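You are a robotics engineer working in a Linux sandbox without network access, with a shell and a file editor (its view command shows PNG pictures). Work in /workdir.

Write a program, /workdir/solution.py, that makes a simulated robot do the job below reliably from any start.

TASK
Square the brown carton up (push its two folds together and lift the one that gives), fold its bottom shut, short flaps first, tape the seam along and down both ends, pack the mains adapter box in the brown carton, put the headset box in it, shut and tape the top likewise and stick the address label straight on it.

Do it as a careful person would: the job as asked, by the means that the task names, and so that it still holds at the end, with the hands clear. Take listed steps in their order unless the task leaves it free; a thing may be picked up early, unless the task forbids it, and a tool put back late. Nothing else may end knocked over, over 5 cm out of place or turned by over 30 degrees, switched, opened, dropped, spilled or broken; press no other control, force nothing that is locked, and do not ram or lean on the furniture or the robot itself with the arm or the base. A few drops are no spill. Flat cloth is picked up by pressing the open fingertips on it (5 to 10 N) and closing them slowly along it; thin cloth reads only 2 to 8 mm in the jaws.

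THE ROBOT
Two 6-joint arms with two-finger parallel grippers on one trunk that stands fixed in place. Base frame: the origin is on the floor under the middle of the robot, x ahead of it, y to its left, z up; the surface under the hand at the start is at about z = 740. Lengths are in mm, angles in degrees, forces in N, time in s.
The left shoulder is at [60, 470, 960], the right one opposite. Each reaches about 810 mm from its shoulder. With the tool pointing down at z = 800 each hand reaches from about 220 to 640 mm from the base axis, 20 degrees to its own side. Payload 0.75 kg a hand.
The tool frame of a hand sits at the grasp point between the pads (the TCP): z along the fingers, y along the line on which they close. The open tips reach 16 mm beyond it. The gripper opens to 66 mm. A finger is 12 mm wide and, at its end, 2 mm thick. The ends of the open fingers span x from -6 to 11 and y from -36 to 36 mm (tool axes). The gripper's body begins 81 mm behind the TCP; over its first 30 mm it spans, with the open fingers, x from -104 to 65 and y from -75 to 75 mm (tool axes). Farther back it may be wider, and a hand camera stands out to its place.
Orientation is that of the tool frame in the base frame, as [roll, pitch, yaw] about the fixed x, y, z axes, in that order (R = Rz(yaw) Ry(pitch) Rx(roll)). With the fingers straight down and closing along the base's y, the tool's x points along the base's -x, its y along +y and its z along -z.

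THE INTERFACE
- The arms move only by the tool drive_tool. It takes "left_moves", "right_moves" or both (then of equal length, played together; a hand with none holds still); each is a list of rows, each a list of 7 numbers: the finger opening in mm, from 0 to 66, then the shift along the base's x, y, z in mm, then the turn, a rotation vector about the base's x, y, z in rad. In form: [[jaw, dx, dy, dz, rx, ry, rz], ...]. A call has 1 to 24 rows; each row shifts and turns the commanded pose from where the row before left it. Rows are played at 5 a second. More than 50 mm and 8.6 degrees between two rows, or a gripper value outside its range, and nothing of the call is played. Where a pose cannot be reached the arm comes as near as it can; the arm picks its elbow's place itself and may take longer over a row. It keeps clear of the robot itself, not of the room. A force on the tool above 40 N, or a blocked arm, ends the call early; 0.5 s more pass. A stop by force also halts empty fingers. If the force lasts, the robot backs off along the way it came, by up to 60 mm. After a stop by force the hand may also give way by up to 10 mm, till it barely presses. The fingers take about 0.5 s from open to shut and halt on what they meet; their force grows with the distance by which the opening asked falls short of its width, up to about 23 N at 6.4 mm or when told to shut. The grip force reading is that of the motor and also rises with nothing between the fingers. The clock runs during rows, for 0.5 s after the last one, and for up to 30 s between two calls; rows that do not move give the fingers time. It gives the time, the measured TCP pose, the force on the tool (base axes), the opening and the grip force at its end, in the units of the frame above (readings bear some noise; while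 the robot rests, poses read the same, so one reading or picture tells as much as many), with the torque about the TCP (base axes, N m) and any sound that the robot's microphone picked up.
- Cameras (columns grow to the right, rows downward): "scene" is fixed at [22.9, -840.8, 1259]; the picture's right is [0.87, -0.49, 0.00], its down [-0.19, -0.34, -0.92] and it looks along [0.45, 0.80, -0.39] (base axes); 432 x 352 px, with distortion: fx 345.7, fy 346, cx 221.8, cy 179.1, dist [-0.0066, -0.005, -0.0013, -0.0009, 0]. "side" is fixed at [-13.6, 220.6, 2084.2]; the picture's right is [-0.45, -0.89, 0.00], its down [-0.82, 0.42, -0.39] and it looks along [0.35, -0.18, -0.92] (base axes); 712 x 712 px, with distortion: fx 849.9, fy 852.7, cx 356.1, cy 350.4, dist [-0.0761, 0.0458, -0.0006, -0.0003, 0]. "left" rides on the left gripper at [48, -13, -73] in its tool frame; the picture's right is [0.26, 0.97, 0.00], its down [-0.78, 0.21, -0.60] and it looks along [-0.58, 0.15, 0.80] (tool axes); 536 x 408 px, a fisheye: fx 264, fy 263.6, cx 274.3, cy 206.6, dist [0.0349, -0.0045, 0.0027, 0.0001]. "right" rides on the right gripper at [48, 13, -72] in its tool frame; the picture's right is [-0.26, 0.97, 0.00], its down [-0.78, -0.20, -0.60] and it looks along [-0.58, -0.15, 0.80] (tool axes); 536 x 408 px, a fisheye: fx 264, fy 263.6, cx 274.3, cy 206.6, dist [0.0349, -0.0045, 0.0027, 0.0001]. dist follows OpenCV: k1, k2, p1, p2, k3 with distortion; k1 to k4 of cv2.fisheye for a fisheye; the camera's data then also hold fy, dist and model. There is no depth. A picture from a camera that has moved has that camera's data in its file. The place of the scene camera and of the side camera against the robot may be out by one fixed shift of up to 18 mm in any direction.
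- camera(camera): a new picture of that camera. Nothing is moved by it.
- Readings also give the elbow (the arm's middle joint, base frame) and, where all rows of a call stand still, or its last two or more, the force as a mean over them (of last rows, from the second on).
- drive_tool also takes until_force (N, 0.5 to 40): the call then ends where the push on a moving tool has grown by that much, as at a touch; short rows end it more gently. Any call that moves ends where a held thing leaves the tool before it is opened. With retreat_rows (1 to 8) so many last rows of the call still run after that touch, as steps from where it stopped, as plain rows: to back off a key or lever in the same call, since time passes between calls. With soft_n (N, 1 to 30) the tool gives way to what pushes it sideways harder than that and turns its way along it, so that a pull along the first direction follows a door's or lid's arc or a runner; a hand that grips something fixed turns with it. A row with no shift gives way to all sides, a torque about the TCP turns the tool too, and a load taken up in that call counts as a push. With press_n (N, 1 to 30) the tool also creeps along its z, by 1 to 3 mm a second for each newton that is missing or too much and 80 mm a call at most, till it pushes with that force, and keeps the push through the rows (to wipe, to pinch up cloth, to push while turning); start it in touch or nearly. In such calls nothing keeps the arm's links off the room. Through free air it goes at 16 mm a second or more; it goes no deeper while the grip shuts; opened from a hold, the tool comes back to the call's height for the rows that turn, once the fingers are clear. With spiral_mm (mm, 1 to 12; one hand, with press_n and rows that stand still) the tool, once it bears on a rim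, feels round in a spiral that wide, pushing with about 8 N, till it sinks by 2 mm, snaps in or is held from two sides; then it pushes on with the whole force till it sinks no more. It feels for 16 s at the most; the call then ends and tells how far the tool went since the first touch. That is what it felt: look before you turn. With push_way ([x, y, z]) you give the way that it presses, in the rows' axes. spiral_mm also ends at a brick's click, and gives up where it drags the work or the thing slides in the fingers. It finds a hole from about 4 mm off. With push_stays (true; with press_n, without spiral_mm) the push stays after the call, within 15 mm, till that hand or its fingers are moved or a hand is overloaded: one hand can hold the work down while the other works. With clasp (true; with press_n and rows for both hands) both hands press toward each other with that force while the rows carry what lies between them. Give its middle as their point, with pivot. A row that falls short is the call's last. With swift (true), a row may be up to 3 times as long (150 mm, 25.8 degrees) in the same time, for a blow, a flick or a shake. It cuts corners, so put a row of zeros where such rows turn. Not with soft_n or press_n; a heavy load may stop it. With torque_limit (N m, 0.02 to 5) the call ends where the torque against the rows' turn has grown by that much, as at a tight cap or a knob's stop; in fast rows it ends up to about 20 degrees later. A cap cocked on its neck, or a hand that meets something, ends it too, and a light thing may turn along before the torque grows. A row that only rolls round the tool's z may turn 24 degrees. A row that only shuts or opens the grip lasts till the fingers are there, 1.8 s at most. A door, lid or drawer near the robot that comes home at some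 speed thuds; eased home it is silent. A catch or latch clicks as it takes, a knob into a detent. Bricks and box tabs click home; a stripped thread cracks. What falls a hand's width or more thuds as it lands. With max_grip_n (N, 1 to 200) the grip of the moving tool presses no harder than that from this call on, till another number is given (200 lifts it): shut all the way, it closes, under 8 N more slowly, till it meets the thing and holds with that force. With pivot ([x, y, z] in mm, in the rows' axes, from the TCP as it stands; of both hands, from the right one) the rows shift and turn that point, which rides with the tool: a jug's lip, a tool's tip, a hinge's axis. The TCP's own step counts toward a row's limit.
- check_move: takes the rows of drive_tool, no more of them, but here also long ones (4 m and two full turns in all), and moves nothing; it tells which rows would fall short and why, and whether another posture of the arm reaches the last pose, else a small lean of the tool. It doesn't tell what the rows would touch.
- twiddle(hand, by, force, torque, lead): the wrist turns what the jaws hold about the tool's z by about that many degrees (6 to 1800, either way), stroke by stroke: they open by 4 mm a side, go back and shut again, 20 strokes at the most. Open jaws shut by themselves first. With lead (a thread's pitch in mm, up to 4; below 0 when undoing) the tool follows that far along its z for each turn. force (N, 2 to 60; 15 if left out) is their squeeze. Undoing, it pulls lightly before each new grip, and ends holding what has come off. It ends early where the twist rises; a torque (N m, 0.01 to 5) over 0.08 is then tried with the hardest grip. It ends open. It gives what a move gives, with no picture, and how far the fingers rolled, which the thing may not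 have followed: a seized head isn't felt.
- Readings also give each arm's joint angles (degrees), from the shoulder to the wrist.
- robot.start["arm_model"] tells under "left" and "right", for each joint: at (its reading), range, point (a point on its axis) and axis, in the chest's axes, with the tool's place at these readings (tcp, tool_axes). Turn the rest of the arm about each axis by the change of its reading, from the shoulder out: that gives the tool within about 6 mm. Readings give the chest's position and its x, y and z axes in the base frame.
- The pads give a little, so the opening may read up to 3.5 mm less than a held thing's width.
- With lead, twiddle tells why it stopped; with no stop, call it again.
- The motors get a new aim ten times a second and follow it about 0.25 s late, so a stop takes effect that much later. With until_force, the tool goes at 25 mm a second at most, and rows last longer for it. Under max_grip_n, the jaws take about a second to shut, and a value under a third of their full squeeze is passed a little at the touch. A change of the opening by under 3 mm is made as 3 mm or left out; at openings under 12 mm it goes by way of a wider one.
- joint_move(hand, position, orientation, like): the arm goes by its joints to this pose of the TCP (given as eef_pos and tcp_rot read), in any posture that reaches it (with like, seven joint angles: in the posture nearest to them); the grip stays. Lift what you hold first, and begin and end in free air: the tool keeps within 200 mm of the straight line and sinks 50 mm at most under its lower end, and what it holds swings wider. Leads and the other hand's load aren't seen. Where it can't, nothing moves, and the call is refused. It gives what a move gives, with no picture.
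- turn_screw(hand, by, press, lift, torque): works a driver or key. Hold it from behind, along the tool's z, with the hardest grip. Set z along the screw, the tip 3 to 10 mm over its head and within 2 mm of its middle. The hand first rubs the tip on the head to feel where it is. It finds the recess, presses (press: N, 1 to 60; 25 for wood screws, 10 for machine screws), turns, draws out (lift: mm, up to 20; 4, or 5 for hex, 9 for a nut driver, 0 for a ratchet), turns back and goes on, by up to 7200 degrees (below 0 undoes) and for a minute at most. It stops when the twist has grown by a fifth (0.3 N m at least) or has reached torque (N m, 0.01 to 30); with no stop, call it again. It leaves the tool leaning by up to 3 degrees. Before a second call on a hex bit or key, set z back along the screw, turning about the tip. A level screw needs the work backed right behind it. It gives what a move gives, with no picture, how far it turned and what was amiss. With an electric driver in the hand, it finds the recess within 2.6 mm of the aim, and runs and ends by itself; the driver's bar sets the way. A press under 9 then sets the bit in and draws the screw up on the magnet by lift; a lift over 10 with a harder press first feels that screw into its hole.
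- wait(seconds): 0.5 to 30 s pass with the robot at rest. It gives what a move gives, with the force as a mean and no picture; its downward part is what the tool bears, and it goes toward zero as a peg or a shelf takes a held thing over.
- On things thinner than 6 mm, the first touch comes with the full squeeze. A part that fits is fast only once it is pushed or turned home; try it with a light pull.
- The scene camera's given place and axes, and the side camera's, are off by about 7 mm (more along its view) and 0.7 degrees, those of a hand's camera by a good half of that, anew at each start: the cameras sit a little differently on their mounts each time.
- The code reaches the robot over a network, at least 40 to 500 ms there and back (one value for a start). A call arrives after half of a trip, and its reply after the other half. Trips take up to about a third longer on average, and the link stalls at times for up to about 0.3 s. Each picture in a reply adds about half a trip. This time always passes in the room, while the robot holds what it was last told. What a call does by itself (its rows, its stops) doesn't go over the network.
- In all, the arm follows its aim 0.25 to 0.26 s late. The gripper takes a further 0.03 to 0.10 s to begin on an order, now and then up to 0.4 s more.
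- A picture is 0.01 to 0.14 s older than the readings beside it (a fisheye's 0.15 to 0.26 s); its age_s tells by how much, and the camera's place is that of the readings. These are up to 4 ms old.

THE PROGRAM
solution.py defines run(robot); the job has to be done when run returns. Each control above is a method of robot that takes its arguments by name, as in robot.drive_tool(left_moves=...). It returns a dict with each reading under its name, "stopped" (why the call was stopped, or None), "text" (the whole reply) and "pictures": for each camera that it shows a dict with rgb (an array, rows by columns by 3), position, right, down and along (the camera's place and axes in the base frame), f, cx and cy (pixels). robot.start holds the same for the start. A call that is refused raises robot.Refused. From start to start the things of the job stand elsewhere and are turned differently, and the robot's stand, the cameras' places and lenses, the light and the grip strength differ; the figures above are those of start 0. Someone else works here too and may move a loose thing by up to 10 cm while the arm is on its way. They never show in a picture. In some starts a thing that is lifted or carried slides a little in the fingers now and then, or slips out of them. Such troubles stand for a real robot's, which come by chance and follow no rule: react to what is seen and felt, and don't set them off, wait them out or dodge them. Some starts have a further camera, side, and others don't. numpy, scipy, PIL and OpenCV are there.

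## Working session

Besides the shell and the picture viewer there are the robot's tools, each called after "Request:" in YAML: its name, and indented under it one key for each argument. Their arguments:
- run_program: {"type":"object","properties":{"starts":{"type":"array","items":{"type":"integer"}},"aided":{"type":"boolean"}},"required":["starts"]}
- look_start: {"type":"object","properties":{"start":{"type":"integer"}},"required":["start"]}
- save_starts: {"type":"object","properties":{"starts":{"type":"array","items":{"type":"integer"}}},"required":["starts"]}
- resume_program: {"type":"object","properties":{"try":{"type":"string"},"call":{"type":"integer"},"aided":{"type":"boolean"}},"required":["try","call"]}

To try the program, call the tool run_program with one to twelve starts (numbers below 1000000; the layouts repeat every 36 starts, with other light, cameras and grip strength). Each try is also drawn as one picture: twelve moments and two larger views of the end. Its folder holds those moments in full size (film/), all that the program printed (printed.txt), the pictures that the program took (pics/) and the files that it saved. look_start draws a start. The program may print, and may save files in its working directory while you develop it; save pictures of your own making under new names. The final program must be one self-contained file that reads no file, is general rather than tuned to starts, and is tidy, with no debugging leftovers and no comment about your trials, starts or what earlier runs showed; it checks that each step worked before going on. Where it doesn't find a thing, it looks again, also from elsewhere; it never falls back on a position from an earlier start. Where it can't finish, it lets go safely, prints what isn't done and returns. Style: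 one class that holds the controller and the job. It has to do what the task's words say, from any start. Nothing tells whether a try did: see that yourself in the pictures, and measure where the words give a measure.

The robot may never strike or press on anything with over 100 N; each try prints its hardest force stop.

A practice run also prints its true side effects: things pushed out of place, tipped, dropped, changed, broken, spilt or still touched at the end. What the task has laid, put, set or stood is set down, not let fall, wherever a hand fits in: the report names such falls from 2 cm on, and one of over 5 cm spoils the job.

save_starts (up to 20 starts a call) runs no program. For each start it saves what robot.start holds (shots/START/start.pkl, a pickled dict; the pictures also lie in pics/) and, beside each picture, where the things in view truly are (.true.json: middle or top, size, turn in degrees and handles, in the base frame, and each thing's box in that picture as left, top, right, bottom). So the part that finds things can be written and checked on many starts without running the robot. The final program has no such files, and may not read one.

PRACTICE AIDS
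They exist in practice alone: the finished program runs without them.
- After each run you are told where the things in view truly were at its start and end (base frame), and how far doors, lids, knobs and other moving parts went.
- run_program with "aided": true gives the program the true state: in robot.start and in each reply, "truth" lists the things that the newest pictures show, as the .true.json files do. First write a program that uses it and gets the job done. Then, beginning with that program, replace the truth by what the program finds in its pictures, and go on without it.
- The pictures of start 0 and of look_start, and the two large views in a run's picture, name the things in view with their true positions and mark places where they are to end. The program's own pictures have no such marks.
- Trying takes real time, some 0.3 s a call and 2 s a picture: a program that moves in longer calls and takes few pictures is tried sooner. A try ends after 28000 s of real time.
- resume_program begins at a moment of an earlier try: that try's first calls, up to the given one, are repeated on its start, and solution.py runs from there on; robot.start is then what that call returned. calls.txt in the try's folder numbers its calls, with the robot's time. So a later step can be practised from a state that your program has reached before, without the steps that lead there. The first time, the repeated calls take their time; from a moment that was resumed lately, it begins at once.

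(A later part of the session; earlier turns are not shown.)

```bash
cd /workdir; sed -n 826,1310p src/main.py
```

```text
            if place is not None:
                self.things[name] = place
                return last is not None and norm(place[:2] - last[:2]) < 12 and abs(wrap(place[2] - last[2], 180)) < 8
        raise RuntimeError(f"the {name} is not to be seen")

    def close_in(self, name, hand, hover):
        """Bring a hand to hover() until a look from there finds the thing where it was thought to be."""
        for _ in range(4):
            self.swing(**{hand: hover()})
            if self.look_for(name, hand):
                return
        raise RuntimeError(f"the {name} does not stay in one place")

    # ---------------------------------------------------------------- erecting the carton

    def drag_motion(self, shift):
        """Slide the flat carton under the fingertips of the nearer hand, or of both if it is to turn."""
        now = self.carton[:3]
        hands = HANDS if shift[2] else [HANDS[int(2 * now[1] + shift[1] < 0)]]
        floor = dict.fromkeys(hands, TABLE + 16)

        def press(hand, share, up=0, down=0, pull=0):
            start, point, end = (placed(100 * SIDE[hand] * (len(hands) - 1) * X, now + part * shift, floor[hand])
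                                 for part in (0, share, 1))
            outward = unit((start - SHOULDER[hand]) * vec(1, 1, 0))
            return self.pose(point + up * Z + 2 * pull * unit(end - start), frame(lean(outward, 15), -outward), 66,
                             pull * unit(end - start) - down * Z)

        def drive(*stages, step):
            self.move(**{hand: [press(hand, *stage) for stage in stages] for hand in hands}, step=step)

        self.swing(**{hand: press(hand, 0, 90) for hand in hands})
        drive((0, 8), (0, 0, 6), step=15)
        floor = {hand: floor[hand] - self.lag(hand)[2] for hand in hands}
        drive((0, 0, 6, 3), (1, 0, 6, 3), (1,), (1, 15), step=12)
        drive((1, 105), step=30)
        for share in (0.5, 1):
            self.assume(np.r_[now + share * shift, 2], None)

    def push_folds(self, twist, height=2.3, force=13):
        """Push the folds together and lift the right one till the walls part, then open them wide.
        Only a push that runs between the two layers parts them, so it is made with the fingertips'
        corners: the left ones on the table, turned by a twist, the right ones at a height above it.
        Gives how much nearer the hands came: hardly if the carton stayed flat, much if a fold got away."""
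        floor = dict.fromkeys(HANDS, 0)

        def at_fold(hand, skew, push, out=0, up=0):
            if hand == "left":
                toward, point = heading(self.carton[2] + twist), self.at(-186 - out, 0, 3 + up * (up > 9))
                tilt, jaw, force = 22 + skew / 20 + abs(twist) / 5, 0, 0.8 * push * self.along - min(push, 4.5) * Z
            else:
                toward, point = -self.along, self.at(35 + 151 * cos(skew) + out, 0, 3.6 + 148 * sin(skew) + up)
                tilt, jaw, force = 22, 66, -push * self.along
            return self.pose(point + floor[hand] * Z, frame(lean(toward, tilt), toward), jaw, force, CORNER)

        def span():
            return norm(self.fingertip("left") - self.fingertip("right"))

        self.swing(*(at_fold(hand, 0, 0, 14, 110) for hand in HANDS))
        self.glance()
        self.both(at_fold, [(0, 0, 11, 14)], step=25)
        floor = dict.fromkeys(HANDS, -1)
        self.both(at_fold, [(0, 0, 9)] * 2, step=4)
        if self.trial is None:
            floor = {hand: -1 - 2.5 * (self.reading[hand + "_ft_force"][2] < 12) for hand in HANDS}
            self.both(at_fold, [(0, 0, 9)] * 2)
            floor = {hand: self.fingertip(hand)[2] - TABLE - 2.2 for hand in HANDS}
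            self.expect(max(floor.values()) < 7, "a hand cannot get down to the table")
        self.both(at_fold, [(0, 0, 8, height), (0, 0, 3, height), (0, 0, 3, height)], step=3)
        wanted = floor["right"] + TABLE + 2.2 + height
        for _ in range(0 if self.trial else 5):
            error = wanted - self.fingertip("right")[2]
            if abs(error) < 0.4:
                break
            floor["right"] += 0.8 * error
            self.move(right=[at_fold("right", 0, 0, 3, height)] * 2)
        self.both(at_fold, [(0, 0, -1, height), (0, 5, -1, height), (0, 9, -1, height)], step=3)
        flat = span()
        self.both(at_fold, [(6, 10), (9, force), (9, force), (28, 11)], step=6)
        shrink = 16 if self.trial else flat - span()
        parted = 6 < shrink < 28
        if parted:
            self.both(at_fold, [(36, 8), (45, 7, 0, -3), (60, 6, 0, -5), (75, 5, 0, -6), (65, 3, 0, -5), (50, 1),
                                (40, 0, 4), (28, 0, 16, 15)], step=10)
        elif shrink <= 6:
            self.both(at_fold, [(2, 7), (2, 0, 2), (2, 0, 14, 15)], step=10)
        else:
            self.both(at_fold, [(28, 0, 16, 15)], step=10)
        self.both(at_fold, [(20, 0, 30, 130)])
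        if parted:
            self.assume(np.r_[self.at(-8, 0, 0)[:2], self.carton[2], 26], None)
        return shrink

    def stand_motion(self, grasp, to=None):
        """Pinch the raised fold, roll the carton in the air and stand it with its bottom flaps up."""
        slope, inward = grasp
        skew, hold = self.carton[3], frame(vec(cos(inward), -sin(inward), 0), Y)
        hinge, fold = self.at(-110 - 75 * cos(skew), 0, 0), self.at(110 + 71 * cos(skew), 0, 146 * sin(skew) + 3)

        def lying(angle):
            toward = -cos(angle) * self.along - sin(angle) * Z
            return np.array([toward, -self.across, cross(self.across, toward)]).T

        def raised(angle):
            return hinge - 370 * lying(angle)[:, 0]

        def grip(point, axes, jaw, back=0):
            return self.pose(point + axes @ vec(14, 15, 0), axes @ hold, jaw, part=back * Z)

        self.swing(right=grip(fold + 70 * Z, lying(slope), 66, 70))
        self.move(right=[grip(fold, lying(slope), 66, 50), grip(fold, lying(slope), 66)], step=18)
        self.move(right=[grip(fold + 10 * Z, lying(slope - 2), 30), grip(raised(17) - 8 * self.along, lying(24), 0)]
                  + [grip(raised(20), lying(20), 0)] * 3, step=10)
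        self.expect(self.trial or self.gap("right") > 3, "the raised fold is not between the fingers")
        self.held["right"] = CARTON
        lifted, standing = lying(5), np.array([Y, Z, X]).T
        halfway = Rotation.from_rotvec(rotvec(standing @ lifted.T) / 2).as_matrix() @ lifted
        self.move(right=grip(raised(20) + 80 * Z, lifted, 0), step=20)
        if to is None:
            return
        foot = vec(to[0], to[1] - 185, SLEEVE - 50.5)
        self.move(right=[grip(foot + 110 * Z, halfway, 0), grip(foot + 60 * Z, standing, 0)], step=20)
        self.move(right=[grip(foot - 3 * Z, standing, jaw) for jaw in (0, 0, 12, 20, 30, 45, 66)], step=8)
        self.held["right"] = None
        self.assume(np.r_[to[:2], -97, 17], SLEEVE)
        self.move(right=[grip(foot, standing, 66, 60), grip(foot + 130 * Z, standing, 66, 80)], step=20)

    def square_motion(self, to):
        """Take the standing sleeve by its short flaps and shear it past square, so that it stays open."""
        def pinch(hand, middle, yaw, skew, jaw, up=0, out=0):
            side, short = SIDE[hand], heading(yaw + skew)
            point = vec(*middle, SLEEVE + 43) + side * (
                110 * heading(yaw) - (55 if hand == "left" else 42) * short + out * cross(short, Z))
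            return self.pose(point, frame(lean(short, 30 * (hand == "left")), -short), jaw, part=TIP + up * Z)

        self.swing(*(pinch(hand, self.carton[:2], *self.carton[2:4], 44, 90, 8) for hand in HANDS))
        self.glance(skew=5)
        now, place = (self.carton[:2], *self.carton[2:4]), to[:2]
        self.both(pinch, [(*now, 44, 45, 8)])
        self.both(pinch, [(*now, 44, 0, 8), (*now, 20, 0, 2)] + [(*now, 0)] * 3, step=10)
        self.expect(self.trial or min(map(self.gap, HANDS)) > 0.8, "a short flap is not between the fingers")
        stages = [((now[0] + place) / 2, -90, 50), (place, -90, 90), (place + (0, 15), -95, 140), (place, -80, 100),
                  (place, to[2] - 4, 72)]
        self.both(pinch, [(*stage, 0) for stage in stages], turn=5)
        self.both(pinch, [(*stages[-1], 40)] * 2 + [(*stages[-1], 40, 70)])
        for middle, yaw, skew in stages:
            self.assume(np.r_[middle, yaw, skew], SLEEVE)

    # ---------------------------------------------------------------- flaps

    def fold_short_flaps(self, to):
        """Pinch both short flaps, bring the carton square to its place, and push them in past level."""
        def on_flap(hand, carton, fold, jaw, tilt=0, radius=46, up=0, centred=False):
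            side, short = SIDE[hand], heading(carton[2] + carton[3])
            inward = -side * cross(short, Z)
            if centred:
                fold = self.carton[6 - side]
            point = (vec(*carton[:2], self.top + up) + side * (110 * heading(carton[2]) + 8 * short)
                     + (radius * sin(fold) - 2 * cos(fold)) * inward + (radius * cos(fold) + 2 * sin(fold)) * Z)
            axes = frame(lean(inward, tilt), -short)
            return self.pose(point, axes, jaw, part=TIP - side * Y * (2 if centred else max(jaw, 4) / 2))

        self.swing(*(on_flap(hand, self.carton, 0, 56, 0, 46, 70, True) for hand in HANDS))
        self.glance()
        now, square = self.carton, np.r_[to, 94 if self.top == SLEEVE else 90]
        self.both(on_flap, [(now, 0, jaw, 0, 46, 0, True) for jaw in (56, 20, 0, 0, 0)], step=15)
        self.expect(self.trial or min(map(self.gap, HANDS)) > 0.8, "a short flap is not between the fingers")
        self.both(on_flap, [(square, 0, 0)], step=15, turn=4)
        self.both(on_flap, [(square, *stage) for stage in (
            (6, 0, -3), (14, 0, -3), (22, 8, 0), (30, 16, 4), (38, 24, 10), (46, 34, 16, 48), (55, 44, 22, 50),
            (65, 50, 28, 52), (80, 50, 34, 54), (95, 50, 34, 54), (110, 50, 34, 54))], step=8)
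        self.both(on_flap, [(square, 80, 50, 34, 54), (square, 55, 50, 30, 56), (square, 25, 50, 20, 100)], step=15)
        self.assume(np.r_[to[:2], to[2] + 3, 88, now[4], 56, now[6], 56], self.top)

    def on_long_flap(self, side, a, fold, radius):
        """A point on the far (side 1) or near (side -1) long flap."""
        return self.at(a, side * (75 - radius * sin(fold) + 2 * cos(fold)), 3 + radius * cos(fold) + 2 * sin(fold))

    def pinch_long_flap(self, side, fold, jaw, roll, down=0, back=0):
        tilt = 42 if self.top == SLEEVE and side > 0 else 28
        axes = rot(self.along, side * roll) @ frame(lean(self.along, tilt), -self.along)
        return self.pose(self.on_long_flap(side, -84, fold, 52), axes, jaw, -down * Z, TIP + 2 * side * Y + back * Z)

    def fold_long_flaps(self):
        """The left hand bends each long flap over in a pinch, while the right keeps down first the short flaps
        and then the far one. The left hand ends astride the seam and holds them all shut."""
        def over_short_flaps(z, jaw, a, back=0, roll=16):
            axes = rot(Z, -4) @ rot(self.along, roll) @ frame(lean(-self.along, 34), -self.across)
            return self.pose(self.at(-a, 4, z), axes, jaw, part=TIP + Y * (jaw / 2 + 1) + back * Z)

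        def on_far_flap(fold, up=0, force=0):
            return self.pose(self.on_long_flap(1, 50, fold, 50) + up * Z, frame(lean(-self.along, 20), -self.along), 0,
                             -force * Z)

        def on_near_flap(fold, up=0, force=0):
            point = self.on_long_flap(-1, -50, fold, 64 - fold / 5) - self.at(0, 0, 0)
            return self.astride_seam(-50, point[2] + up, force, b=point @ self.across + 29)

        def pinch(side, *stages, step=8):
            self.move([self.pinch_long_flap(side, *stage) for stage in stages], step=step)

        def take(side):
            self.swing(self.pinch_long_flap(side, self.carton[5 + side], 36, max(self.carton[5 + side], 0), 0, 80))
            self.glance(["left"], long=4)
            fold = self.carton[5 + side]
            pinch(side, *((fold, jaw, max(fold, 0), 0, back) for jaw, back in [(36, 60), (36, 0)] + [(0, 0)] * 4), step=15)
            self.expect(self.trial or self.gap("left") > 0.8, "a long flap is not between the fingers")

        def bend(side, *folds):
            pinch(side, *((fold, 0, min(fold + 4, 58), 1.5 + fold / 15) for fold in folds if fold > self.carton[5 + side]))
            self.expect(self.trial or (self.lag("left")[2] > -11 and self.gap("left") < 8), "a long flap is jammed")

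        near, far = self.carton[4:8:2]
        pinched = far < 38
        if pinched:
            take(1)
            if max(near, far) < 25:
                self.swing(right=over_short_flaps(110, 64, 52))
                self.move(right=over_short_flaps(50, 64, 60))
                self.move(right=[over_short_flaps(z, 64, a, 0, roll) for z, a, roll in
                                 ((25, 59, 16), (0, 55, 16), (-10, 52, 19), (-22, 48, 24))], step=8)
                bend(1, 10, 26, 42)
                self.move(right=[over_short_flaps(-8, 50, 20, 8, 19), over_short_flaps(5, 50, 10, 80)], step=15)
                self.move(right=over_short_flaps(30, 50, -60, 120))
            else:
                bend(1, 10, 26, 42)
            bend(1, 54, 65)
            far = 65
        self.swing(right=on_far_flap(far, 80))
        self.move(right=on_far_flap(far, 25))
        self.move(right=[on_far_flap(far, 2), on_far_flap(far, 2, 5)], step=8)
        if pinched:
            pinch(1, (65, 14, 58), (65, 14, 58), (65, 14, 58, 0, 25), (65, 14, 58, 0, 70), step=12)
        self.move(right=[on_far_flap((far + 90) / 2, 1, 7), on_far_flap(90, 0, 8)], step=8)
        self.expect(self.lag("right")[2] > -9, "the far flap does not go down")
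        self.assume(np.r_[self.carton[:5], 90, 90, 90], self.top)
        if near < 28:
            take(-1)
            bend(-1, 10, 26, 42, 54, 68)
            pinch(-1, (50, 0, 50), (35, 0, 35), (35, 20, 35), (35, 20, 35), (35, 20, 35, 0, 70), step=12)
            self.assume(np.r_[self.carton[:4], 34, 90, 90, 90], self.top)
        self.swing(on_near_flap(self.carton[4], 70))
        self.glance(["left"], long=6)
        near = min(self.carton[4], 90)
        self.move(on_near_flap(near, 20))
        self.move([on_near_flap(near + share * (90 - near), 1, 12.5 * share ** 0.3) for share in (0, 0.25, 0.5, 0.75, 1)], step=8)
        self.expect(norm(self.lag("left")) < 20 and self.lag("left")[2] > -9, "the near flap does not go down")
        self.ease("left")
        self.assume(np.r_[self.carton[:3], np.full(5, 90)], self.top)
        self.move(right=self.shifted("right", 30 * Z))
        self.move(right=self.shifted("right", 60 * self.along - 60 * self.across + 20 * Z))

    def astride_seam(self, a, z, force=0, b=0):
        return self.pose(self.at(a, b, z), frame(lean(self.along, 45), -self.along), 56, -force * Z)

    # ---------------------------------------------------------------- tape

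    @staticmethod
    def gun_grip(pitch, u=-40, depth=0):
        """The TCP in the gun's frame, and the tool's axes in it."""
        return vec(u, -16.5, -depth), frame(vec(sin(pitch), 0, -cos(pitch)), X)

    def at_gun(self, twist, jaw, up=0, tip=0, tilt=0):
        """The right hand on the handle of the gun, which is tipped up about its nose."""
        place = self.things[GUN]
        point, axes = self.gun_grip(8, -38, 5)
        gun, nose = rot(Z, place[2]), placed(NOSE, place, GUN_Z)
        point = nose + rot(gun[:, 1], tip) @ gun @ (point - NOSE) + up * Z
        return self.pose(point, rot(gun[:, 1], -tilt) @ rot(Z, twist) @ gun @ axes, jaw, part=NOUGHT)

    def gun_twist(self):
        def motion(twist):
            self.swing(right=self.at_gun(twist, 50, 130))
            self.move(right=[self.at_gun(twist, 0), self.at_gun(twist, 0, 0, 36, 9), self.at_gun(twist, 0, 130, 36, 9)])

        return self.choose(range(-16, 17, 4), motion, lambda twist: abs(twist) / 6, ignore=[GUN])[0]

    def take_gun(self):
        """Grip the handle lightly and tip the gun up till its tail lies against the hand, then grip hard."""
        self.close_in(GUN, "right", lambda: self.at_gun(self.gun_twist(), 66, 130))
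        if self.gun_home is None or not self.gun_astray and norm((self.gun_home - self.things[GUN])[:2]) > 30:
            self.gun_home = self.things[GUN]
        twist, self.gun_astray = self.gun_twist(), True
        self.move(right=self.at_gun(twist, 50, 40))
        self.move(right=self.at_gun(twist, 50), step=10)
        self.move(right=[self.at_gun(twist, 0)] * 7, max_grip_n=18)
        self.expect(12 < self.gap("right") < 30, "the gun's handle is not between the fingers")
        self.move(right=[self.at_gun(twist, 0, 0, 0.8 * arc, arc ** 2 / 225) for arc in range(5, 46, 5)], step=8)
        self.move(right=[self.at_gun(twist, 0, 0, 36, 9)] * 4, max_grip_n=200)
        self.grip, self.held["right"] = self.gun_grip(51), GUN
        self.move(right=self.shifted("right", 30 * Z), step=8)
        self.move(right=self.shifted("right", 100 * Z))

    def measure_grip(self):
        """See how the gun really lies in the fingers."""
        def grip(values):
            point, axes = self.gun_grip(*values[:3])
            return point, rot(X, values[3]) @ rot(Z, values[4]) @ axes

        def shape(values):
            point, axes = grip(values)
            return [("blue", (part - point) @ axes) for part in GUN_PARTS]

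        values, agree, share = self.fit(self.snap("right"), shape, vec(49, -46, 8, 0, 0), vec(6, 10, 5, 1, 0.7),
                                        (50, 36, 24, 14, 8, 5, 4), lambda view, _: self.mount["right"], 0.2)
        self.expect(agree > 15 and share > 0.35, "the gun does not lie in the hand as it should")
        self.grip = grip(values)

    def put_gun_back(self):
        self.things[GUN] = self.gun_home
        twist = self.gun_twist()
        self.swing(right=self.at_gun(twist, 0, 110, 45))
        self.move(right=self.at_gun(twist, 0, 10, 45), step=15)
        self.move(right=[self.at_gun(twist, 0, 0, tip) for tip in range(40, -1, -5)], step=8)
        self.grip = self.held["right"] = None
        self.move(right=[self.at_gun(twist, jaw) for jaw in (0, 50, 50, 50)])
        self.move(right=self.at_gun(twist, 50, 160))
        self.gun_astray = False

    def roller(self, a, z, pitch, forward=0, down=0):
        """The gun's roller at a point of the seam, pressing along it and down, the gun pitched over it.
        On the end walls it leans a little across the seam, so that the pressure keeps its tail against the hand."""
        nose = cos(pitch) * self.along - sin(pitch) * Z
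        slant, b = (np.interp(pitch, (35, 60, 95, 120), values) for values in ((5, 1, 1, 3), (10, 7, 6, 4)))
        gun = np.array([nose, cross(nose, self.across), -self.across]).T @ rot(Y, slant)
        arm, force = gun @ (ROLLER - self.grip[0]), forward * self.along - down * Z
        axes = rot(self.across, cross(arm, force) @ self.across / 250) @ gun @ self.grip[1]
        return self.pose(self.at(a, b, z), axes, 0, force, axes.T @ arm)

    def tape_motion(self):
        """Roll up the right end, along the seam and down the left end, feeling for each, and tear the tape off."""
        miss, unstrained = np.zeros(2), self.gap("right")

        def roll(*stages, step):
            route, (*hold, force) = [self.roller(a + miss[0], z + miss[1], *rest) for a, z, *rest in stages], self.goal["left"]
            self.move([(*hold, force[2] * Z - waypoint[4] * (0.5, 0.5, 0)) for waypoint in route], route, step=step)

        def feel(axis, *stages):
            for repeat in range(3):
                roll(*(stages[-1:] * 2 if repeat else stages), step=8)
                lag = self.lag("right") @ (self.along, Z)[axis]
                if abs(lag) < 4 or self.gap("right") > unstrained + 1.5:
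                    return
                miss[axis] -= np.clip(lag, -8, 8) * (repeat < 2)
            self.expect(abs(lag) < 10, "the roller does not meet the carton")

        def from_afar(a, b, z, force=0):
            axes = frame(lean(rot(Z, -58) @ self.along, 48), -Z) @ rot(Z, 295)
            return self.pose(self.at(a, b, z), axes, 0, -force * Z)

        low, pitch = (-80, 30) if self.top == SLEEVE else (-74, 33)
        roll((150, -58, 124), step=30)
        feel(0, (125, -58, 124), (125, -58, 124, -8.5))
        roll((124, -2, 124, -8.5), (124, 12, 120, -3), (124, 32, 108), (94, 32, 94), step=6)
        feel(1, (94, 17, 90), (94, 16, 90, 0, 9))
        roll((min(102, 102 + self.lag("right") @ self.along), 16, 90, 0, 9), step=6)
        feel(1, (50, 15, 85, 0, 9))
        self.move([self.shifted("left", NOUGHT), self.shifted("left", 20 * Z), self.astride_seam(-70, 60, b=30)])
        self.swing(from_afar(-30, 53, 50))
        self.move([from_afar(-30, 53, 6), from_afar(-30, 53, 6, 9)], step=10)
        miss[0] = min(miss[0], 0)
        feel(1, (-30, 15, 76, 0, 9), (-80, 15, 70, 0, 9))
        roll((-106, 15, 68, 0, 9), (-110, 15, 66, 0, 3), (-138, 18, 45), (-138, -8, 30), step=6)
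        self.move([from_afar(-30, 53, 6), from_afar(-30, 53, 22), from_afar(12, 12, 22), from_afar(12, 12, 6),
                   from_afar(12, 12, 6, 11)], step=12)
        feel(0, (-125, -8, 30), (-125, -8, 30, 8.5))
        roll((-124, low, pitch, 8.5), step=6)
        roll((-130, low, pitch + 1), (-150, -60, 45), (-170, -20, 60), (-185, 40, 75), step=12)
        self.move([from_afar(12, 12, 6), from_afar(12, 12, 28)])
        self.move(self.shifted("left", vec(65, 180, 55)))
        roll((-100, 110, 85), step=30)

    # ---------------------------------------------------------------- turning over and packing

    def carry_motion(self, to):
        """Take the carton by its end walls between the fingers' edges and set it down at a place."""
        def clasp(hand, place, z, out, force=0):
            inward = -SIDE[hand] * heading(place[2])
            point = vec(*place[:2], self.top - 18 + z) - (113.5 + out) * inward
            return self.pose(point, frame(lean(inward, 20), -inward), 66, force * inward, -8 * X)

        self.swing(*(clasp(hand, self.carton, 90, 25) for hand in HANDS))
        self.glance()
        now = self.carton
        self.both(clasp, [(now, 0, 20)])
        self.both(clasp, [(now, 0, 0), (now, 0, 0, 5)], step=8)
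        self.both(clasp, [(now, 8, 0, 5), (to, 8, 0, 5), (to, -2, 0, 5), (to, 0, 0), (to, 0, 20)], step=20, turn=4)
        self.both(clasp, [(to, 90, 30)])
        self.assume(np.r_[to[:3], now[3:]], self.top)

    def flip_motion(self):
        """Clasp the end walls between shut fingertips and roll the carton over onto its taped bottom."""
        def clasp(hand, z, roll, out, force=0, pitch=14):
            inward, up = -SIDE[hand] * self.along, rot(self.along, -roll) @ Z
            pitch *= cos(roll)
            point = vec(*self.carton[:2], z) - (113.5 + out) * inward
            return self.pose(point, frame(cos(pitch) * inward - sin(pitch) * up, cross(self.along, up)), 0, force * inward)

        self.swing(*(clasp(hand, 940, 0, 40, 0, 30) for hand in HANDS))
        self.both(clasp, [(831, 0, 20)])
        self.both(clasp, [(831, 0, 0), (831, 0, 0, 8)], step=8)
        self.held = dict.fromkeys(HANDS, CARTON)
        self.both(clasp, [(861, 0, 0, 8, 10), (930, 0, 0, 8, 0)], step=12)
        self.both(clasp, [(930, roll, 0, 8, 0) for roll in range(15, 181, 15)])
        self.both(clasp, [(858, 180, 0, 8, 10)], step=20)
        self.both(clasp, [(825, 180, 0, 8)], step=8)
        self.held = dict.fromkeys(HANDS)
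        self.both(clasp, [(828, 180, 0), (828, 180, 20), (948, 180, 50, 0, 30)])
        self.assume(np.r_[self.carton[:3], 90], UPRIGHT)

    def splay_motion(self):
        """Bend both long flaps outward to make room for a hand between them."""
        def pinch(hand, fold, jaw, back=0, force=0):
            side = SIDE[hand]
            outward, toward = side * self.across, -side * self.along
            point = self.at(side * 15, side * 77, 3) + 50 * (cos(fold) * Z + sin(fold) * outward)
            axes = rot(cross(Z, outward), 0.7 * fold) @ frame(lean(toward, 30), -toward)
            return self.pose(point, axes, jaw, force * (cos(fold) * outward - sin(fold) * Z), TIP + back * Z)

        self.swing(*(pinch(hand, 0, 40, 80) for hand in HANDS))
        self.glance()
        self.both(pinch, [(0, 40), (0, 0), (0, 0), (0, 0)], step=15)
        self.both(pinch, [(15, 0, 0, 4), (30, 0, 0, 6), (42, 0, 0, 6), (30, 0, 0, 3), (16, 0), (16, 30), (16, 30)], step=8)
        self.both(pinch, [(16, 30, 80)])
        self.assume(np.r_[self.carton[:4], -15, 0, -15, 0], UPRIGHT)

    def at_box(self, name, grasp, z, jaw, more=0):
        """The left hand across a box whose foot is at height z. The grasp is the box's place, the hand's
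        roll away from what stands beside it, and how far behind its middle the box is held."""
        *middle, yaw, roll, behind = grasp
        ahead, tilt = heading(yaw), 15 * (name == ADAPTER) + more
        point = vec(*middle, z + BOXES[name][1][2] - 18) - behind * ahead
        return self.pose(point, rot(ahead, roll) @ frame(lean(ahead, tilt), -ahead), jaw, part=16 * Z)

    def pick_motion(self, name, grasp):
        self.swing(self.at_box(name, grasp, TABLE + 100, 66))
        self.move([self.at_box(name, grasp, TABLE + z, jaw) for z, jaw in ((50, 66), (0, 66), (170, 0))])

    def box_grasp(self, name, behind):
        """The grasp by which the hand takes a box most easily."""
        grasps = [np.r_[self.things[name][:2], wrap(self.things[name][2] + turn), roll, behind]
                  for turn in (0, 180) for roll in (-18, -9, 0, 9, 18)]
        return self.choose(grasps, lambda grasp: self.pick_motion(name, grasp),
                           lambda grasp: abs(wrap(grasp[2] + 40)) / 200 + abs(grasp[3]) / 3,
                           ignore=[name], with_carton=True)[0]

    def pick_cost(self, name, **rehearsal):
        """How hard a box is to take for packing from where it lies beside the carton."""
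        return self.rehearse(lambda: self.pick_motion(name, self.box_grasp(name, BEHIND[name])),
                             ignore=[name], with_carton=True, **rehearsal)[0]

    def take_box(self, name, behind):
        self.close_in(name, "left", lambda: self.at_box(name, self.box_grasp(name, behind), TABLE + 100, 66))
        grasp = self.box_grasp(name, behind)
        self.swing(self.at_box(name, grasp, TABLE + 100, 66))
        self.move(self.at_box(name, grasp, TABLE + 30, 66))
        self.move([self.at_box(name, grasp, TABLE, jaw) for jaw in (66, 0, 0, 0)], step=10)
        self.expect(45 < self.gap("left") < 58, f"the {name} is not between the fingers")
        self.held["left"] = name
        self.move(self.at_box(name, grasp, TABLE + 170, 0), step=12)

    def park_motion(self, name, place):
        grasp = np.r_[place, 0, 0]
        self.swing(self.at_box(name, grasp, TABLE + 130, 0))
        self.move(self.at_box(name, grasp, TABLE + 20, 0))
        self.move([self.at_box(name, grasp, TABLE, jaw) for jaw in (0, 66, 66)], step=8)
        self.held["left"] = None
        self.move(self.at_box(name, grasp, TABLE + 130, 66))

    def pack_motion(self, name):
        """Lower a held box between the flaps and set it down in its half of the carton."""
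        def inside(a, z, jaw, more=0):
            return self.at_box(name, np.r_[self.at(a, 0, 0)[:2], self.carton[2], 0, BEHIND[name]], TABLE + 7 + z, jaw, more)

        entry, end = (24, 48) if name == ADAPTER else (-48, -56)
        self.swing(inside(entry - 15, 205, 0, 15))
        self.move([inside(entry, 140, 0, 4), inside(entry, 45, 0)], step=15)
        self.move([inside(end, 45, 0), inside(end, 1, 0), inside(end, 1, 66), inside(end, 1, 66)], step=8)
        self.held["left"] = None
        self.move([inside(end, 40, 66), inside(entry, 140, 66, 4), inside(entry - 15, 190, 66, 15)], step=15)

    # ---------------------------------------------------------------- label

    @staticmethod
    def on_label(point, yaw, pitch, twist, jaw):
```

```bash
cd /workdir; sed -n 1310,1673p src/main.py
```

```text
    def on_label(point, yaw, pitch, twist, jaw):
        """The left hand's flat pinch on the end of a label that points along yaw."""
        axes = frame(cos(pitch) * heading(yaw) - sin(pitch) * Z, heading(yaw - 90))
        return Packer.pose(point, axes @ rot(Y, twist), jaw)

    def at_feeder(self, twist, back, up, jaw):
        place = self.things[LABEL]
        yaw = wrap(place[2], 180)
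        return self.on_label(vec(*place[:2], LABEL_Z + up) - (39 + back) * heading(yaw), yaw, 15, twist, jaw)

    def pull_label(self, twist):
        self.swing(self.at_feeder(twist, 70, 60, 30))
        self.move(self.at_feeder(twist, 45, 4, 24))
        self.move([self.at_feeder(twist, 0, 0, jaw) for jaw in (24, 0, 0, 0, 0)], step=8)
        self.held["left"] = LABEL
        self.move(self.at_feeder(twist, 30, 10, 0), step=6)
        self.move(self.at_feeder(twist, 40, 100, 0), step=10)

    def lay_label(self, twist):
        """Touch the label's free end down, lower the rest onto the carton and let go while a finger holds it."""
        middle = -0.9 * abs(twist)

        def held(rise, pitch, jaw=0, up=0, back=0):
            point = self.at(middle + 57 - 96 * cos(rise) - back, -30, 5 + 96 * sin(rise) + up)
            return self.on_label(point, self.carton[2], pitch, twist, jaw)

        self.swing(held(25, 10, 0, 60), self.finger_on_top(150, -30, 120))
        self.move(held(25, 10, 0, 8), step=10)
        self.move([held(25, 10), held(18, 12), held(10, 17), held(3, 23)], step=6)
        self.expect(norm(self.lag("left")) < 15, "the label cannot be lowered")
        self.move(right=self.finger_on_top(middle + 10, -30, 40))
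        self.move(right=[self.finger_on_top(middle + 10, -30, 5, force) for force in (0, 8)], step=8)
        self.held["left"] = None
        self.move([held(3, 23, 5, 2)] * 3 + [held(3, 23, 5, 2, 35)], step=6)
        self.move(held(3, 23, 5, 60, 70))
        self.move(right=[self.finger_on_top(middle + 10, -30, z) for z in (5, 22)], step=10)
        self.press_label(middle, -30)

    def finger_on_top(self, a, b, z, force=0, jaw=0):
        return self.pose(self.at(a, b, z), frame(lean(-self.along, 25), self.along), jaw, -force * Z)

    def press_label(self, a, b):
        for spot in a + vec(45, 15, -15, -45):
            self.move(right=[self.finger_on_top(spot, b, z, force, 50) for z, force in
                             ((22, 0), (5, 0), (5, 10), (5, 0), (22, 0))], step=12)
        self.move(right=self.finger_on_top(40, b, 110))

    # ---------------------------------------------------------------- where to do what

    def settle_on(self, name, options, motion, best, scale, **rehearsal):
        self.plan[name], _, room = self.choose(options, motion, lambda option: norm((option - best) / scale), **rehearsal)
        return room

    def places(self, ys, *yaws):
        return grid(max(self.edge + 115, 340) + np.arange(0, 130, 15), ys, *yaws)

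    def plan_opening(self, **rehearsal):
        """Choose how far to slide and turn the flat carton before opening it, and the left hand's twist."""
        def motion(option):
            if option[:3].any():
                self.drag_motion(option[:3])
            self.push_folds(option[3])
            self.stand_motion(self.fold_grasp())

        shifts = grid(range(-120, 121, 40), range(-160, 281, 40), range(-30, 31, 15), (-25, 0, 25))
        options = [option for option in shifts if self.carton[0] + option[0] > self.edge + 90 or not option[:3].any()]
        return self.settle_on("opening", options, motion, 0, vec(16, 16, 4, 7), **rehearsal)

    def fold_grasp(self):
        return self.choose(grid((30, 42), (20, 5, 35)), self.stand_motion, lambda grasp: norm(grasp - (30, 20)) / 9,
                           ignore=BOXES)[0]

    def plan_standing(self, shift, **rehearsal):
        def motion(place):
            self.assume(np.r_[self.carton[:3] + shift, 26], None)
            self.stand_motion(self.fold_grasp(), place)
            self.square_motion(self.plan["bottom"])

        return self.settle_on("standing", self.places(range(-180, 31, 30)), motion, self.plan["bottom"][:2] + (15, 30), 40,
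                              **rehearsal)

    def make_plan(self):
        """Choose where each part of the job is done. Gives the room that it takes till the boxes are packed."""
        def closing(place):
            self.fold_short_flaps(place)
            self.fold_long_flaps()
            self.grip = self.gun_grip(49, -46, 8)
            self.swing(right=self.roller(200, 20, 85))
            self.tape_motion()
            self.grip = None

        def bottom(place):
            self.assume(np.r_[place[:2], place[2] - 4, 74], SLEEVE)
            closing(place)

        def packing(place):
            self.assume(np.r_[self.plan["bottom"], np.full(5, 90)], SLEEVE)
            self.carry_motion(place)
            self.flip_motion()
            self.splay_motion()
            for name in BOXES:
                self.trial["cost"] += min(PARKING, self.pick_cost(name))
                self.pack_motion(name)

        def top(place):
            self.assume(np.r_[self.plan["packing"], 90, -15, 0, -15, 0], UPRIGHT)
            closing(place)
            self.trial["cost"] += self.label_grasp()[1] / 2

        closings = self.places(range(-220, 31, 25), range(-52, -35, 4))
        packings = self.places(range(-160, 81, 30), range(-106, -57, 8))
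        rooms = [self.settle_on("bottom", closings, bottom, vec(370, -95, -48), vec(25, 25, 3), parking=PARKING),
                 self.settle_on("packing", packings, packing, vec(370, -40, -82), vec(30, 40, 8), parking=PARKING / 2),
                 self.plan_opening(parking=PARKING)]
        self.settle_on("top", closings, top, vec(370, -95, -48), vec(25, 25, 3), ignore=BOXES)
        return np.vstack(rooms + [self.plan_standing(self.plan["opening"][:3], parking=PARKING)])

    def parking_place(self, name, room):
        """A bare part of the table, outside the given room, from which a box can be taken again, and its cost."""
        def is_free(place):
            foot = placed(grid(*[np.linspace(-0.5, 0.5, 4)] * 2, (0.5,)) * BOXES[name][1], place, TABLE)
            cells = np.clip(np.round((foot[:, :2] - (XS[0], YS[0])) / 10).astype(int), 0, np.subtract(self.bare.shape, 1))
            return (self.bare[tuple(cells.T)].all() and low.query(foot)[0].min() > ROOM + 8
                    and all(gap > 15 for other, gap in self.clearances(foot).items() if other != name))

        low = KDTree(np.minimum(room[room[:, 2] < TABLE + 36 + ROOM], (math.inf, math.inf, TABLE + 18)))
        places = filter(is_free, grid(XS[8:60:2], YS[80::2], range(-135, 91, 22)))
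        return self.choose(places, lambda place: self.pick_motion(name, np.r_[place, 0, BEHIND[name]]),
                           lambda place: norm(place - (350, 300, -40)) / 70,
                           ignore=[name], with_carton=True, beside=self.plan["packing"])[:2]

    # ---------------------------------------------------------------- the job

    def park(self, name, place):
        if self.held["left"] != name:
            self.take_box(name, 0)
        self.things[name] = place
        self.park_motion(name, place)

    def clear_the_way(self):
        for name, hand in ((ADAPTER, "left"), (HEADSET, "left"), (LABEL, "left"), (GUN, "right")):
            if name not in self.things:
                self.look_for(name, hand)
        room = self.make_plan()
        for name in sorted(BOXES, key=lambda name: name != self.held["left"]):
            clearance = -ROOM if self.held["left"] == name else self.clearances(room)[name]
            staying = max(0, ROOM - clearance, 30 - 4 * clearance) + self.pick_cost(name, beside=self.plan["packing"])
            if staying > PARKING:
                place, cost = self.parking_place(name, room)
                if cost < staying:
                    self.park(name, place)

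    def open_carton(self):
        self.look_at_carton(skew=8, long=0.1, short=0.1)
        height, force = 2.3, 13
        for _ in range(4):
            if self.carton[3] > 14:
                return
            for _ in range(3):
                self.plan_opening()
                if not self.plan["opening"][:3].any():
                    break
                self.drag_motion(self.plan["opening"][:3])
                self.look_at_carton(long=0.1, short=0.1)
            shrink = self.push_folds(self.plan["opening"][3], height, force)
            height, force = (max(0.7, height - 0.8), 13) if shrink > 16 else (height + 0.9 if height < 4 else 1.5, 16)
            self.look_at_carton(skew=10, long=1, short=1)
        self.expect(self.carton[3] > 14, "the walls have not parted")

    def stand_carton(self):
        if self.top is None:
            if self.carton[3] <= 14:
                self.open_carton()
            self.plan_standing(0)
            self.swing(self.rest_pose("left"))
            self.stand_motion(self.fold_grasp(), self.plan["standing"])
        self.look_at_carton(skew=8)

    def square_carton(self):
        self.square_motion(self.plan["bottom"])
        self.look_at_carton(skew=10)
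        self.expect(self.carton[3] > 60, "the carton does not stay open")

    def shut_short_flaps(self, place):
        self.fold_short_flaps(place)
        self.look_at_carton(skew=5, long=4, short=12)
        self.expect(min(self.carton[5::2]) > 40, "a short flap does not stay in")

    def tape_tint(self, views, points):
        """How much more orange the carton is at each of some points than to both sides of it."""
        tints = []
        for view in views:
            orange = cv2.blur(view["hue"][0] - view["hue"][1], (3, 3))
            card = np.where(self.colour(view, "card") > 0.5, orange, np.nan).astype(np.float32)
            pixels = np.array([self.project(points + b * self.across, self.eye(view)) for b in (0, 45, -45)])
            seen = cv2.remap(card, pixels.astype(np.float32), None, cv2.INTER_NEAREST, borderValue=np.nan)
            tints.append(seen[0] - np.fmin(seen[1], seen[2]))
        return np.fmax.reduce(tints)

    def inspect_tape(self):
        """Look at both ends. Gives the tape's tint along the seam and down the left and right end."""
        self.swing(*(self.viewpoint(hand, self.at(80 * SIDE[hand], 0, -15), self.carton[2] + turn, 50, 330)
                     for hand, turn in zip(HANDS, (0, 150))))
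        views = self.snap(*HANDS)
        carton, agree, share = self.fit_carton(views, long=6, short=0.1)
        self.expect(agree > 80 and share > 0.7, "the taped carton does not look as it should")
        self.assume(carton, self.top)
        seam = self.tape_tint(views, np.array([self.at(a, 0, 5) for a in range(-100, 101, 10)]))
        return [seam] + [self.tape_tint([view], np.array([self.at(side * 113.5, 0, -z) for z in range(5, 86, 5)]))
                         for view, side in zip(views, (-1, 1))]

    def is_taped(self):
        seam, *ends = self.inspect_tape()
        return (min(self.carton[4::2]) > 72 and (seam > 0.2).sum() >= 19
                and all((end[:8] > 0.2).sum() >= 7 for end in ends))

    def shut_and_tape(self):
        if self.top not in self.taped or not self.is_taped():
            self.fold_long_flaps()
            self.look_at_carton(["right"], long=8, short=0.1)
            self.expect(min(self.carton[4::2]) > 72, "a long flap is not down")
            self.take_gun()
            self.swing(right=self.roller(200, 20, 85))
            self.measure_grip()
            self.tape_motion()
            self.taped.add(self.top)
            self.put_gun_back()
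            self.expect(self.is_taped(), "the tape does not run along the seam and down both ends")
        if self.gun_astray:
            self.take_gun()
            self.put_gun_back()

    def turn_over(self):
        if self.top == SLEEVE:
            self.carry_motion(self.plan["packing"])
            self.look_at_carton(short=0.1)
            self.flip_motion()
        self.look_at_carton()

    def open_mouth(self):
        self.splay_motion()
        self.look_at_carton(long=10)

    def is_packed(self, name):
        self.swing(self.viewpoint("left", self.at(0, 0, -60), self.carton[2], 10, 330))
        middles = self.blobs(self.snap("left"), BOXES[name][0], TABLE + 40, 1000, 12000)
        return any((np.abs((middle - self.carton[:2]) @ rot(Z, self.carton[2])[:2, :2]) < (100, 65)).all() for middle in middles)

    def pack(self, name):
        self.swing(right=self.rest_pose("right"))
        if self.held["left"] != name:
            if self.is_packed(name):
                return
            self.take_box(name, BEHIND[name])
        self.pack_motion(name)
        self.expect(self.is_packed(name), f"the {name} is not in the carton")
        del self.things[name]
        self.look_at_carton(long=5)

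    def label_grasp(self):
        """The twist of the pinch with which the label is best pulled and laid, and what that costs."""
        def dislike(twist):
            return abs(twist) / 5 + self.rehearse(lambda: self.pull_label(twist), ignore=[LABEL, *BOXES], with_carton=True)[0]

        return self.choose(range(-40, 41, 10), self.lay_label, dislike, ignore=BOXES)

    def label_on_carton(self):
        """Where the label lies on the carton, as (a, b, turn), if it does."""
        views = self.look_at_carton(long=1, short=0.1)
        place = self.find(LABEL, views, np.r_[self.at(-10, -30, 0)[:2], self.carton[2]], TABLE + UPRIGHT + 5 - LABEL_Z)
        if place is not None:
            a, b, turn = (place - self.carton[:3]) @ rot(Z, self.carton[2])
            if abs(a) < 100 and abs(b) < 65:
                return a, b, wrap(turn, 180)
        return None

    def stick_label(self):
        self.swing(right=self.rest_pose("right"))
        if not self.label_pulled:
            self.close_in(LABEL, "left", lambda: self.at_feeder(self.label_grasp()[0], 70, 60, 66))
            self.label_pulled = True
            self.pull_label(self.label_grasp()[0])
        laid = self.held["left"] == LABEL
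        if laid:
            self.lay_label(self.label_grasp()[0])
        place = self.label_on_carton()
        self.label_pulled = place is not None
        self.expect(place is not None, "the label is not on the carton")
        if not laid:
            self.swing(right=self.finger_on_top(*place[:2], 110))
            self.press_label(*place[:2])
        self.expect(abs(place[2]) < 8, "the label is askew")

    def withdraw(self):
        """After trouble: set the carton down, let go of all but a part or the gun, and lift the hands clear."""
        bearers = [hand for hand in HANDS if self.held[hand] == CARTON]
        for _ in range(16):
            if not bearers or any(self.lag(hand)[2] < -8 or self.fingertip(hand)[2] < TABLE + 25 for hand in bearers):
                break
            self.move(**{hand: (self.goal[hand][0] - 12 * Z, *self.goal[hand][1:]) for hand in bearers})
        routes = {}
        for hand in HANDS:
            if self.held[hand] == CARTON or (self.held[hand] != LABEL and self.gap(hand) < 10):
                self.held[hand] = None
            jaw, back = 0 if self.held[hand] else min(66, self.gap(hand) + 25), -35 * self.tool(hand)[1][:, 2]
            rise = max(0, 1000 - self.fingertip(hand)[2] - back[2]) * Z
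            routes[hand] = [self.shifted(hand, shift, jaw) for shift in (NOUGHT, NOUGHT, back, back + rise)]
        self.move(**routes, step=15)
        for hand in HANDS:
            self.anchor(hand, self.goal[hand])
        if self.held["right"] == GUN:
            self.put_gun_back()
        self.grip = None

    def recover(self):
        self.withdraw()
        if self.plan and not self.held["left"]:
            self.look_at_carton(skew=10, long=15, short=15 if max(self.carton[4::2]) < 25 else 0.1)

    def finish(self):
        if self.held["left"] in BOXES:
            room = np.vstack([part for _, part in self.carton_shape(self.carton)])
            self.park(self.held["left"], self.parking_place(self.held["left"], room)[0])
        self.swing(*map(self.rest_pose, HANDS))

    def attempt(self, name, step):
        try:
            step()
            return True
        except (RuntimeError, self.robot.Refused) as trouble:
            print(f"Could not {name}: {trouble}.")
            return False

    def steps(self):
        return [("look over the table", self.survey),
                ("make room", self.clear_the_way),
                ("open the carton", self.open_carton),
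                ("stand it up", self.stand_carton),
                ("square it", self.square_carton),
                ("fold the short bottom flaps", lambda: self.shut_short_flaps(self.plan["bottom"])),
                ("shut and tape the bottom", self.shut_and_tape),
                ("turn the carton over", self.turn_over),
                ("spread its top flaps", self.open_mouth),
                (f"pack the {ADAPTER}", lambda: self.pack(ADAPTER)),
                (f"pack the {HEADSET}", lambda: self.pack(HEADSET)),
                ("fold the short top flaps", lambda: self.shut_short_flaps(self.plan["top"])),
                ("shut and tape the top", self.shut_and_tape),
                ("stick the label on", self.stick_label)]

    def run(self):
        """Do the steps in order; a step that fails is tried again after a new look."""
        steps, failures = self.steps(), 0
        while steps and failures < 4:
            if self.attempt(*steps[0]):
                steps, failures = steps[1:], 0
            else:
                failures += 1
                self.attempt("recover", self.recover)
        self.attempt("withdraw the hands", self.finish)
        print("Not done: " + "; ".join(name for name, _ in steps) + "." if steps else "The job is done.")


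def run(robot):
    Packer(robot).run()
```

```bash
cd /workdir; for r in 72 93 95 74 140 141; do echo == $r; grep -E "L12(2[4-9]|3[0-4]) " runs/091_start$r/log.txt | head -8 | sed 's/  */ /g; s/\[ /[/g' | cut -c1-170; done; sed -n 445,826p src/main.py | head -0
```

```text
== 72
 424 L1224 l tip[-154 0 24] lag[0 0 0] F[2 1 3] g0.0 | r tip[156 1 23] lag[-3 -1 1] F[0 2 3] g0.0 
 425 L1225 l tip[-135 1 -84] lag[2 -1 -1] F[-4 -3 4] g0.0 | r tip[136 0 -85] lag[-3 0 0] F[1 -4 4] g0.0 
 427 L1226 l tip[-112 2 -84] lag[-1 -2 -1] F[-10 -2 0] g0.0 | r tip[115 -1 -86] lag[-1 1 1] F[8 -4 1] g0.0 
 429 L1228 l tip[-113 2 14] lag[0 -2 0] F[-1 5 -6] g0.0 | r tip[113 -2 13] lag[0 2 1] F[4 4 -7] g0.0 
 438 L1229 l tip[-113 -2 14] lag[0 2 0] F[-4 1 -4] g0.0 | r tip[114 1 15] lag[-1 0 -1] F[4 7 -6] g0.0 
 439 L1230 l tip[-113 0 -56] lag[-1 0 -2] F[-11 -3 3] g0.0 | r tip[114 0 -58] lag[-1 0 0] F[7 -6 3] g0.0 
 441 L1231 l tip[-112 2 -86] lag[-2 -2 -5] F[-13 -2 6] g0.0 | r tip[115 0 -91] lag[-1 0 0] F[11 -6 4] g0.0 
 443 L1233 l tip[-162 1 32] lag[-1 -1 0] F[-1 0 -4] g0.0 | r tip[164 1 32] lag[0 -1 0] F[0 0 -6] g0.0 
== 93
 485 L1224 l tip[-153 2 23] lag[0 -2 1] F[0 0 2] g0.0 | r tip[153 -1 24] lag[0 1 0] F[-1 1 2] g0.0 
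 486 L1225 l tip[-134 2 -85] lag[1 -2 0] F[-4 -3 4] g0.0 | r tip[134 -2 -85] lag[0 2 0] F[1 -3 4] g0.0 
 488 L1226 l tip[-112 4 -84] lag[-1 -4 -1] F[-10 -2 -2] g0.0 | r tip[111 -1 -85] lag[3 1 0] F[7 -3 3] g0.0 
 491 L1228 l tip[-112 6 15] lag[-2 -6 -1] F[1 6 -6] g0.0 | r tip[111 -3 14] lag[3 3 0] F[3 5 -6] g0.0 
 500 L1229 l tip[-113 1 14] lag[-1 -1 0] F[-4 2 -4] g0.0 | r tip[110 -3 14] lag[3 3 0] F[6 2 -6] g0.0 
 501 L1230 l tip[-111 2 -56] lag[-2 -2 -2] F[-11 -3 3] g0.0 | r tip[112 0 -57] lag[2 0 -1] F[7 -3 3] g0.0 
 503 L1231 l tip[-112 4 -86] lag[-2 -4 -5] F[-10 -3 4] g0.0 | r tip[111 -2 -90] lag[2 2 -1] F[8 -3 3] g0.0 
 506 L1233 l tip[-163 2 32] lag[0 -2 0] F[0 -1 -4] g0.0 | r tip[162 0 31] lag[2 0 1] F[0 -1 -4] g0.0 
== 95
 489 L1224 l tip[-155 0 24] lag[1 0 0] F[0 1 3] g0.0 | r tip[153 1 25] lag[0 -1 -1] F[-1 1 3] g0.0 
 491 L1225 l tip[-136 0 -83] lag[3 0 -2] F[-3 -4 4] g0.0 | r tip[134 -2 -84] lag[0 2 -1] F[3 -4 5] g0.0 
 493 L1226 l tip[-112 0 -81] lag[-1 0 -4] F[-10 -6 4] g0.0 | r tip[110 -2 -84] lag[4 2 -1] F[9 -2 0] g0.0 
 495 L1228 l tip[-111 -1 18] lag[-2 1 -4] F[0 7 -6] g0.0 | r tip[110 -1 14] lag[3 1 0] F[0 5 -6] g0.0 
 504 L1229 l tip[-111 -2 17] lag[-3 2 -3] F[-4 5 -6] g0.0 | r tip[110 -2 14] lag[3 2 0] F[5 2 -6] g0.0 
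 505 L1230 l tip[-111 0 -56] lag[-2 0 -2] F[-10 -5 4] g0.0 | r tip[110 -1 -57] lag[3 1 -1] F[10 -5 4] g0.0 
 507 L1231 l tip[-112 -2 -87] lag[-2 2 -4] F[-9 -4 4] g0.0 | r tip[110 1 -87] lag[4 -1 -4] F[8 -3 4] g0.0 
 510 L1233 l tip[-165 0 35] lag[2 0 -3] F[0 0 -4] g0.0 | r tip[164 1 34] lag[0 -1 -2] F[0 0 -4] g0.0 
== 74
 488 L1224 l tip[-154 0 24] lag[0 0 0] F[1 1 3] g0.0 | r tip[152 -1 24] lag[1 1 0] F[0 2 3] g0.0 
 490 L1225 l tip[-134 -2 -84] lag[1 2 -1] F[-3 -2 4] g0.0 | r tip[133 -2 -84] lag[1 2 -1] F[1 -4 3] g0.0 
 492 L1226 l tip[-116 4 -84] lag[3 -4 -1] F[-17 -2 1] g0.0 | r tip[117 2 -84] lag[-4 -2 -1] F[14 -5 4] g0.0 
 494 L1228 l tip[-117 8 14] lag[3 -8 0] F[-4 6 -5] g0.0 | r tip[117 2 13] lag[-3 -2 1] F[8 3 -6] g0.0 
 503 L1229 l tip[-116 4 13] lag[2 -4 1] F[-7 3 -5] g0.0 | r tip[117 3 14] lag[-4 -3 0] F[12 4 -6] g0.0 
 505 L1230 l tip[-115 4 -57] lag[1 -4 -1] F[-13 -4 4] g0.0 | r tip[118 4 -56] lag[-4 -4 -2] F[11 -4 3] g0.0 
 506 L1231 l tip[-116 5 -90] lag[3 -5 -1] F[-17 -4 5] g0.0 | r tip[117 4 -87] lag[-4 -4 -4] F[12 -5 8] g0.0 
 509 L1233 l tip[-163 0 33] lag[0 0 -1] F[0 -1 -5] g0.0 | r tip[161 0 32] lag[3 0 0] F[0 0 -5] g0.0 
== 140
 430 L1224 l tip[-152 1 24] lag[-1 -1 0] F[1 1 4] g0.0 | r tip[153 0 23] lag[0 0 1] F[0 1 3] g0.0 
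 432 L1225 l tip[-131 3 -83] lag[-2 -3 -2] F[-2 -4 4] g0.0 | r tip[133 2 -85] lag[1 -2 0] F[1 -4 4] g0.0 
 434 L1226 l tip[-114 5 -84] lag[0 -5 -1] F[-13 -4 0] g0.0 | r tip[115 3 -86] lag[-2 -3 1] F[12 -5 1] g0.0 
 436 L1228 l tip[-114 6 15] lag[0 -6 -1] F[-3 6 -5] g0.0 | r tip[115 4 13] lag[-1 -4 1] F[5 5 -6] g0.0 
 445 L1229 l tip[-114 5 16] lag[0 -5 -2] F[-7 5 -6] g0.0 | r tip[115 3 13] lag[-2 -3 1] F[7 3 -6] g0.0 
 446 L1230 l tip[-115 6 -56] lag[1 -6 -2] F[-13 -5 3] g0.0 | r tip[115 4 -57] lag[-1 -4 -1] F[10 -4 4] g0.0 
 448 L1231 l tip[-115 5 -89] lag[2 -5 -2] F[-13 -4 4] g0.0 | r tip[114 2 -88] lag[-1 -2 -3] F[12 -3 5] g0.0 
 450 L1233 l tip[-161 1 34] lag[-2 -1 -2] F[0 -2 -4] g0.0 | r tip[164 2 32] lag[0 -2 0] F[1 0 -5] g0.0 
== 141
 540 L1224 l tip[-154 3 23] lag[0 -3 1] F[2 0 3] g0.0 | r tip[155 1 23] lag[-2 -1 1] F[0 3 3] g0.0 
 542 L1225 l tip[-133 3 -85] lag[-1 -3 0] F[-4 -3 4] g0.0 | r tip[134 -1 -83] lag[0 1 -2] F[2 -4 3] g0.0 
 544 L1226 l tip[-114 4 -83] lag[0 -4 -2] F[-9 -2 -3] g0.0 | r tip[114 0 -85] lag[0 0 0] F[9 -3 2] g0.0 
 547 L1228 l tip[-115 6 16] lag[1 -6 -2] F[-1 6 -5] g0.0 | r tip[113 -1 13] lag[1 1 1] F[4 5 -6] g0.0 
 556 L1229 l tip[-114 0 14] lag[0 0 0] F[-3 2 -6] g0.0 | r tip[114 0 13] lag[-1 0 1] F[6 5 -6] g0.0 
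 558 L1230 l tip[-113 2 -55] lag[-1 -2 -3] F[-12 -4 4] g0.0 | r tip[115 0 -57] lag[-1 0 -1] F[8 -5 4] g0.0 
 560 L1231 l tip[-113 1 -88] lag[0 -1 -3] F[-14 -6 6] g0.0 | r tip[114 1 -88] lag[-1 -1 -3] F[10 -6 8] g0.0 
 563 L1233 l tip[-164 3 31] lag[1 -3 1] F[0 -1 -6] g0.0 | r tip[164 0 32] lag[-1 0 0] F[-1 -1 -6] g0.0 
```

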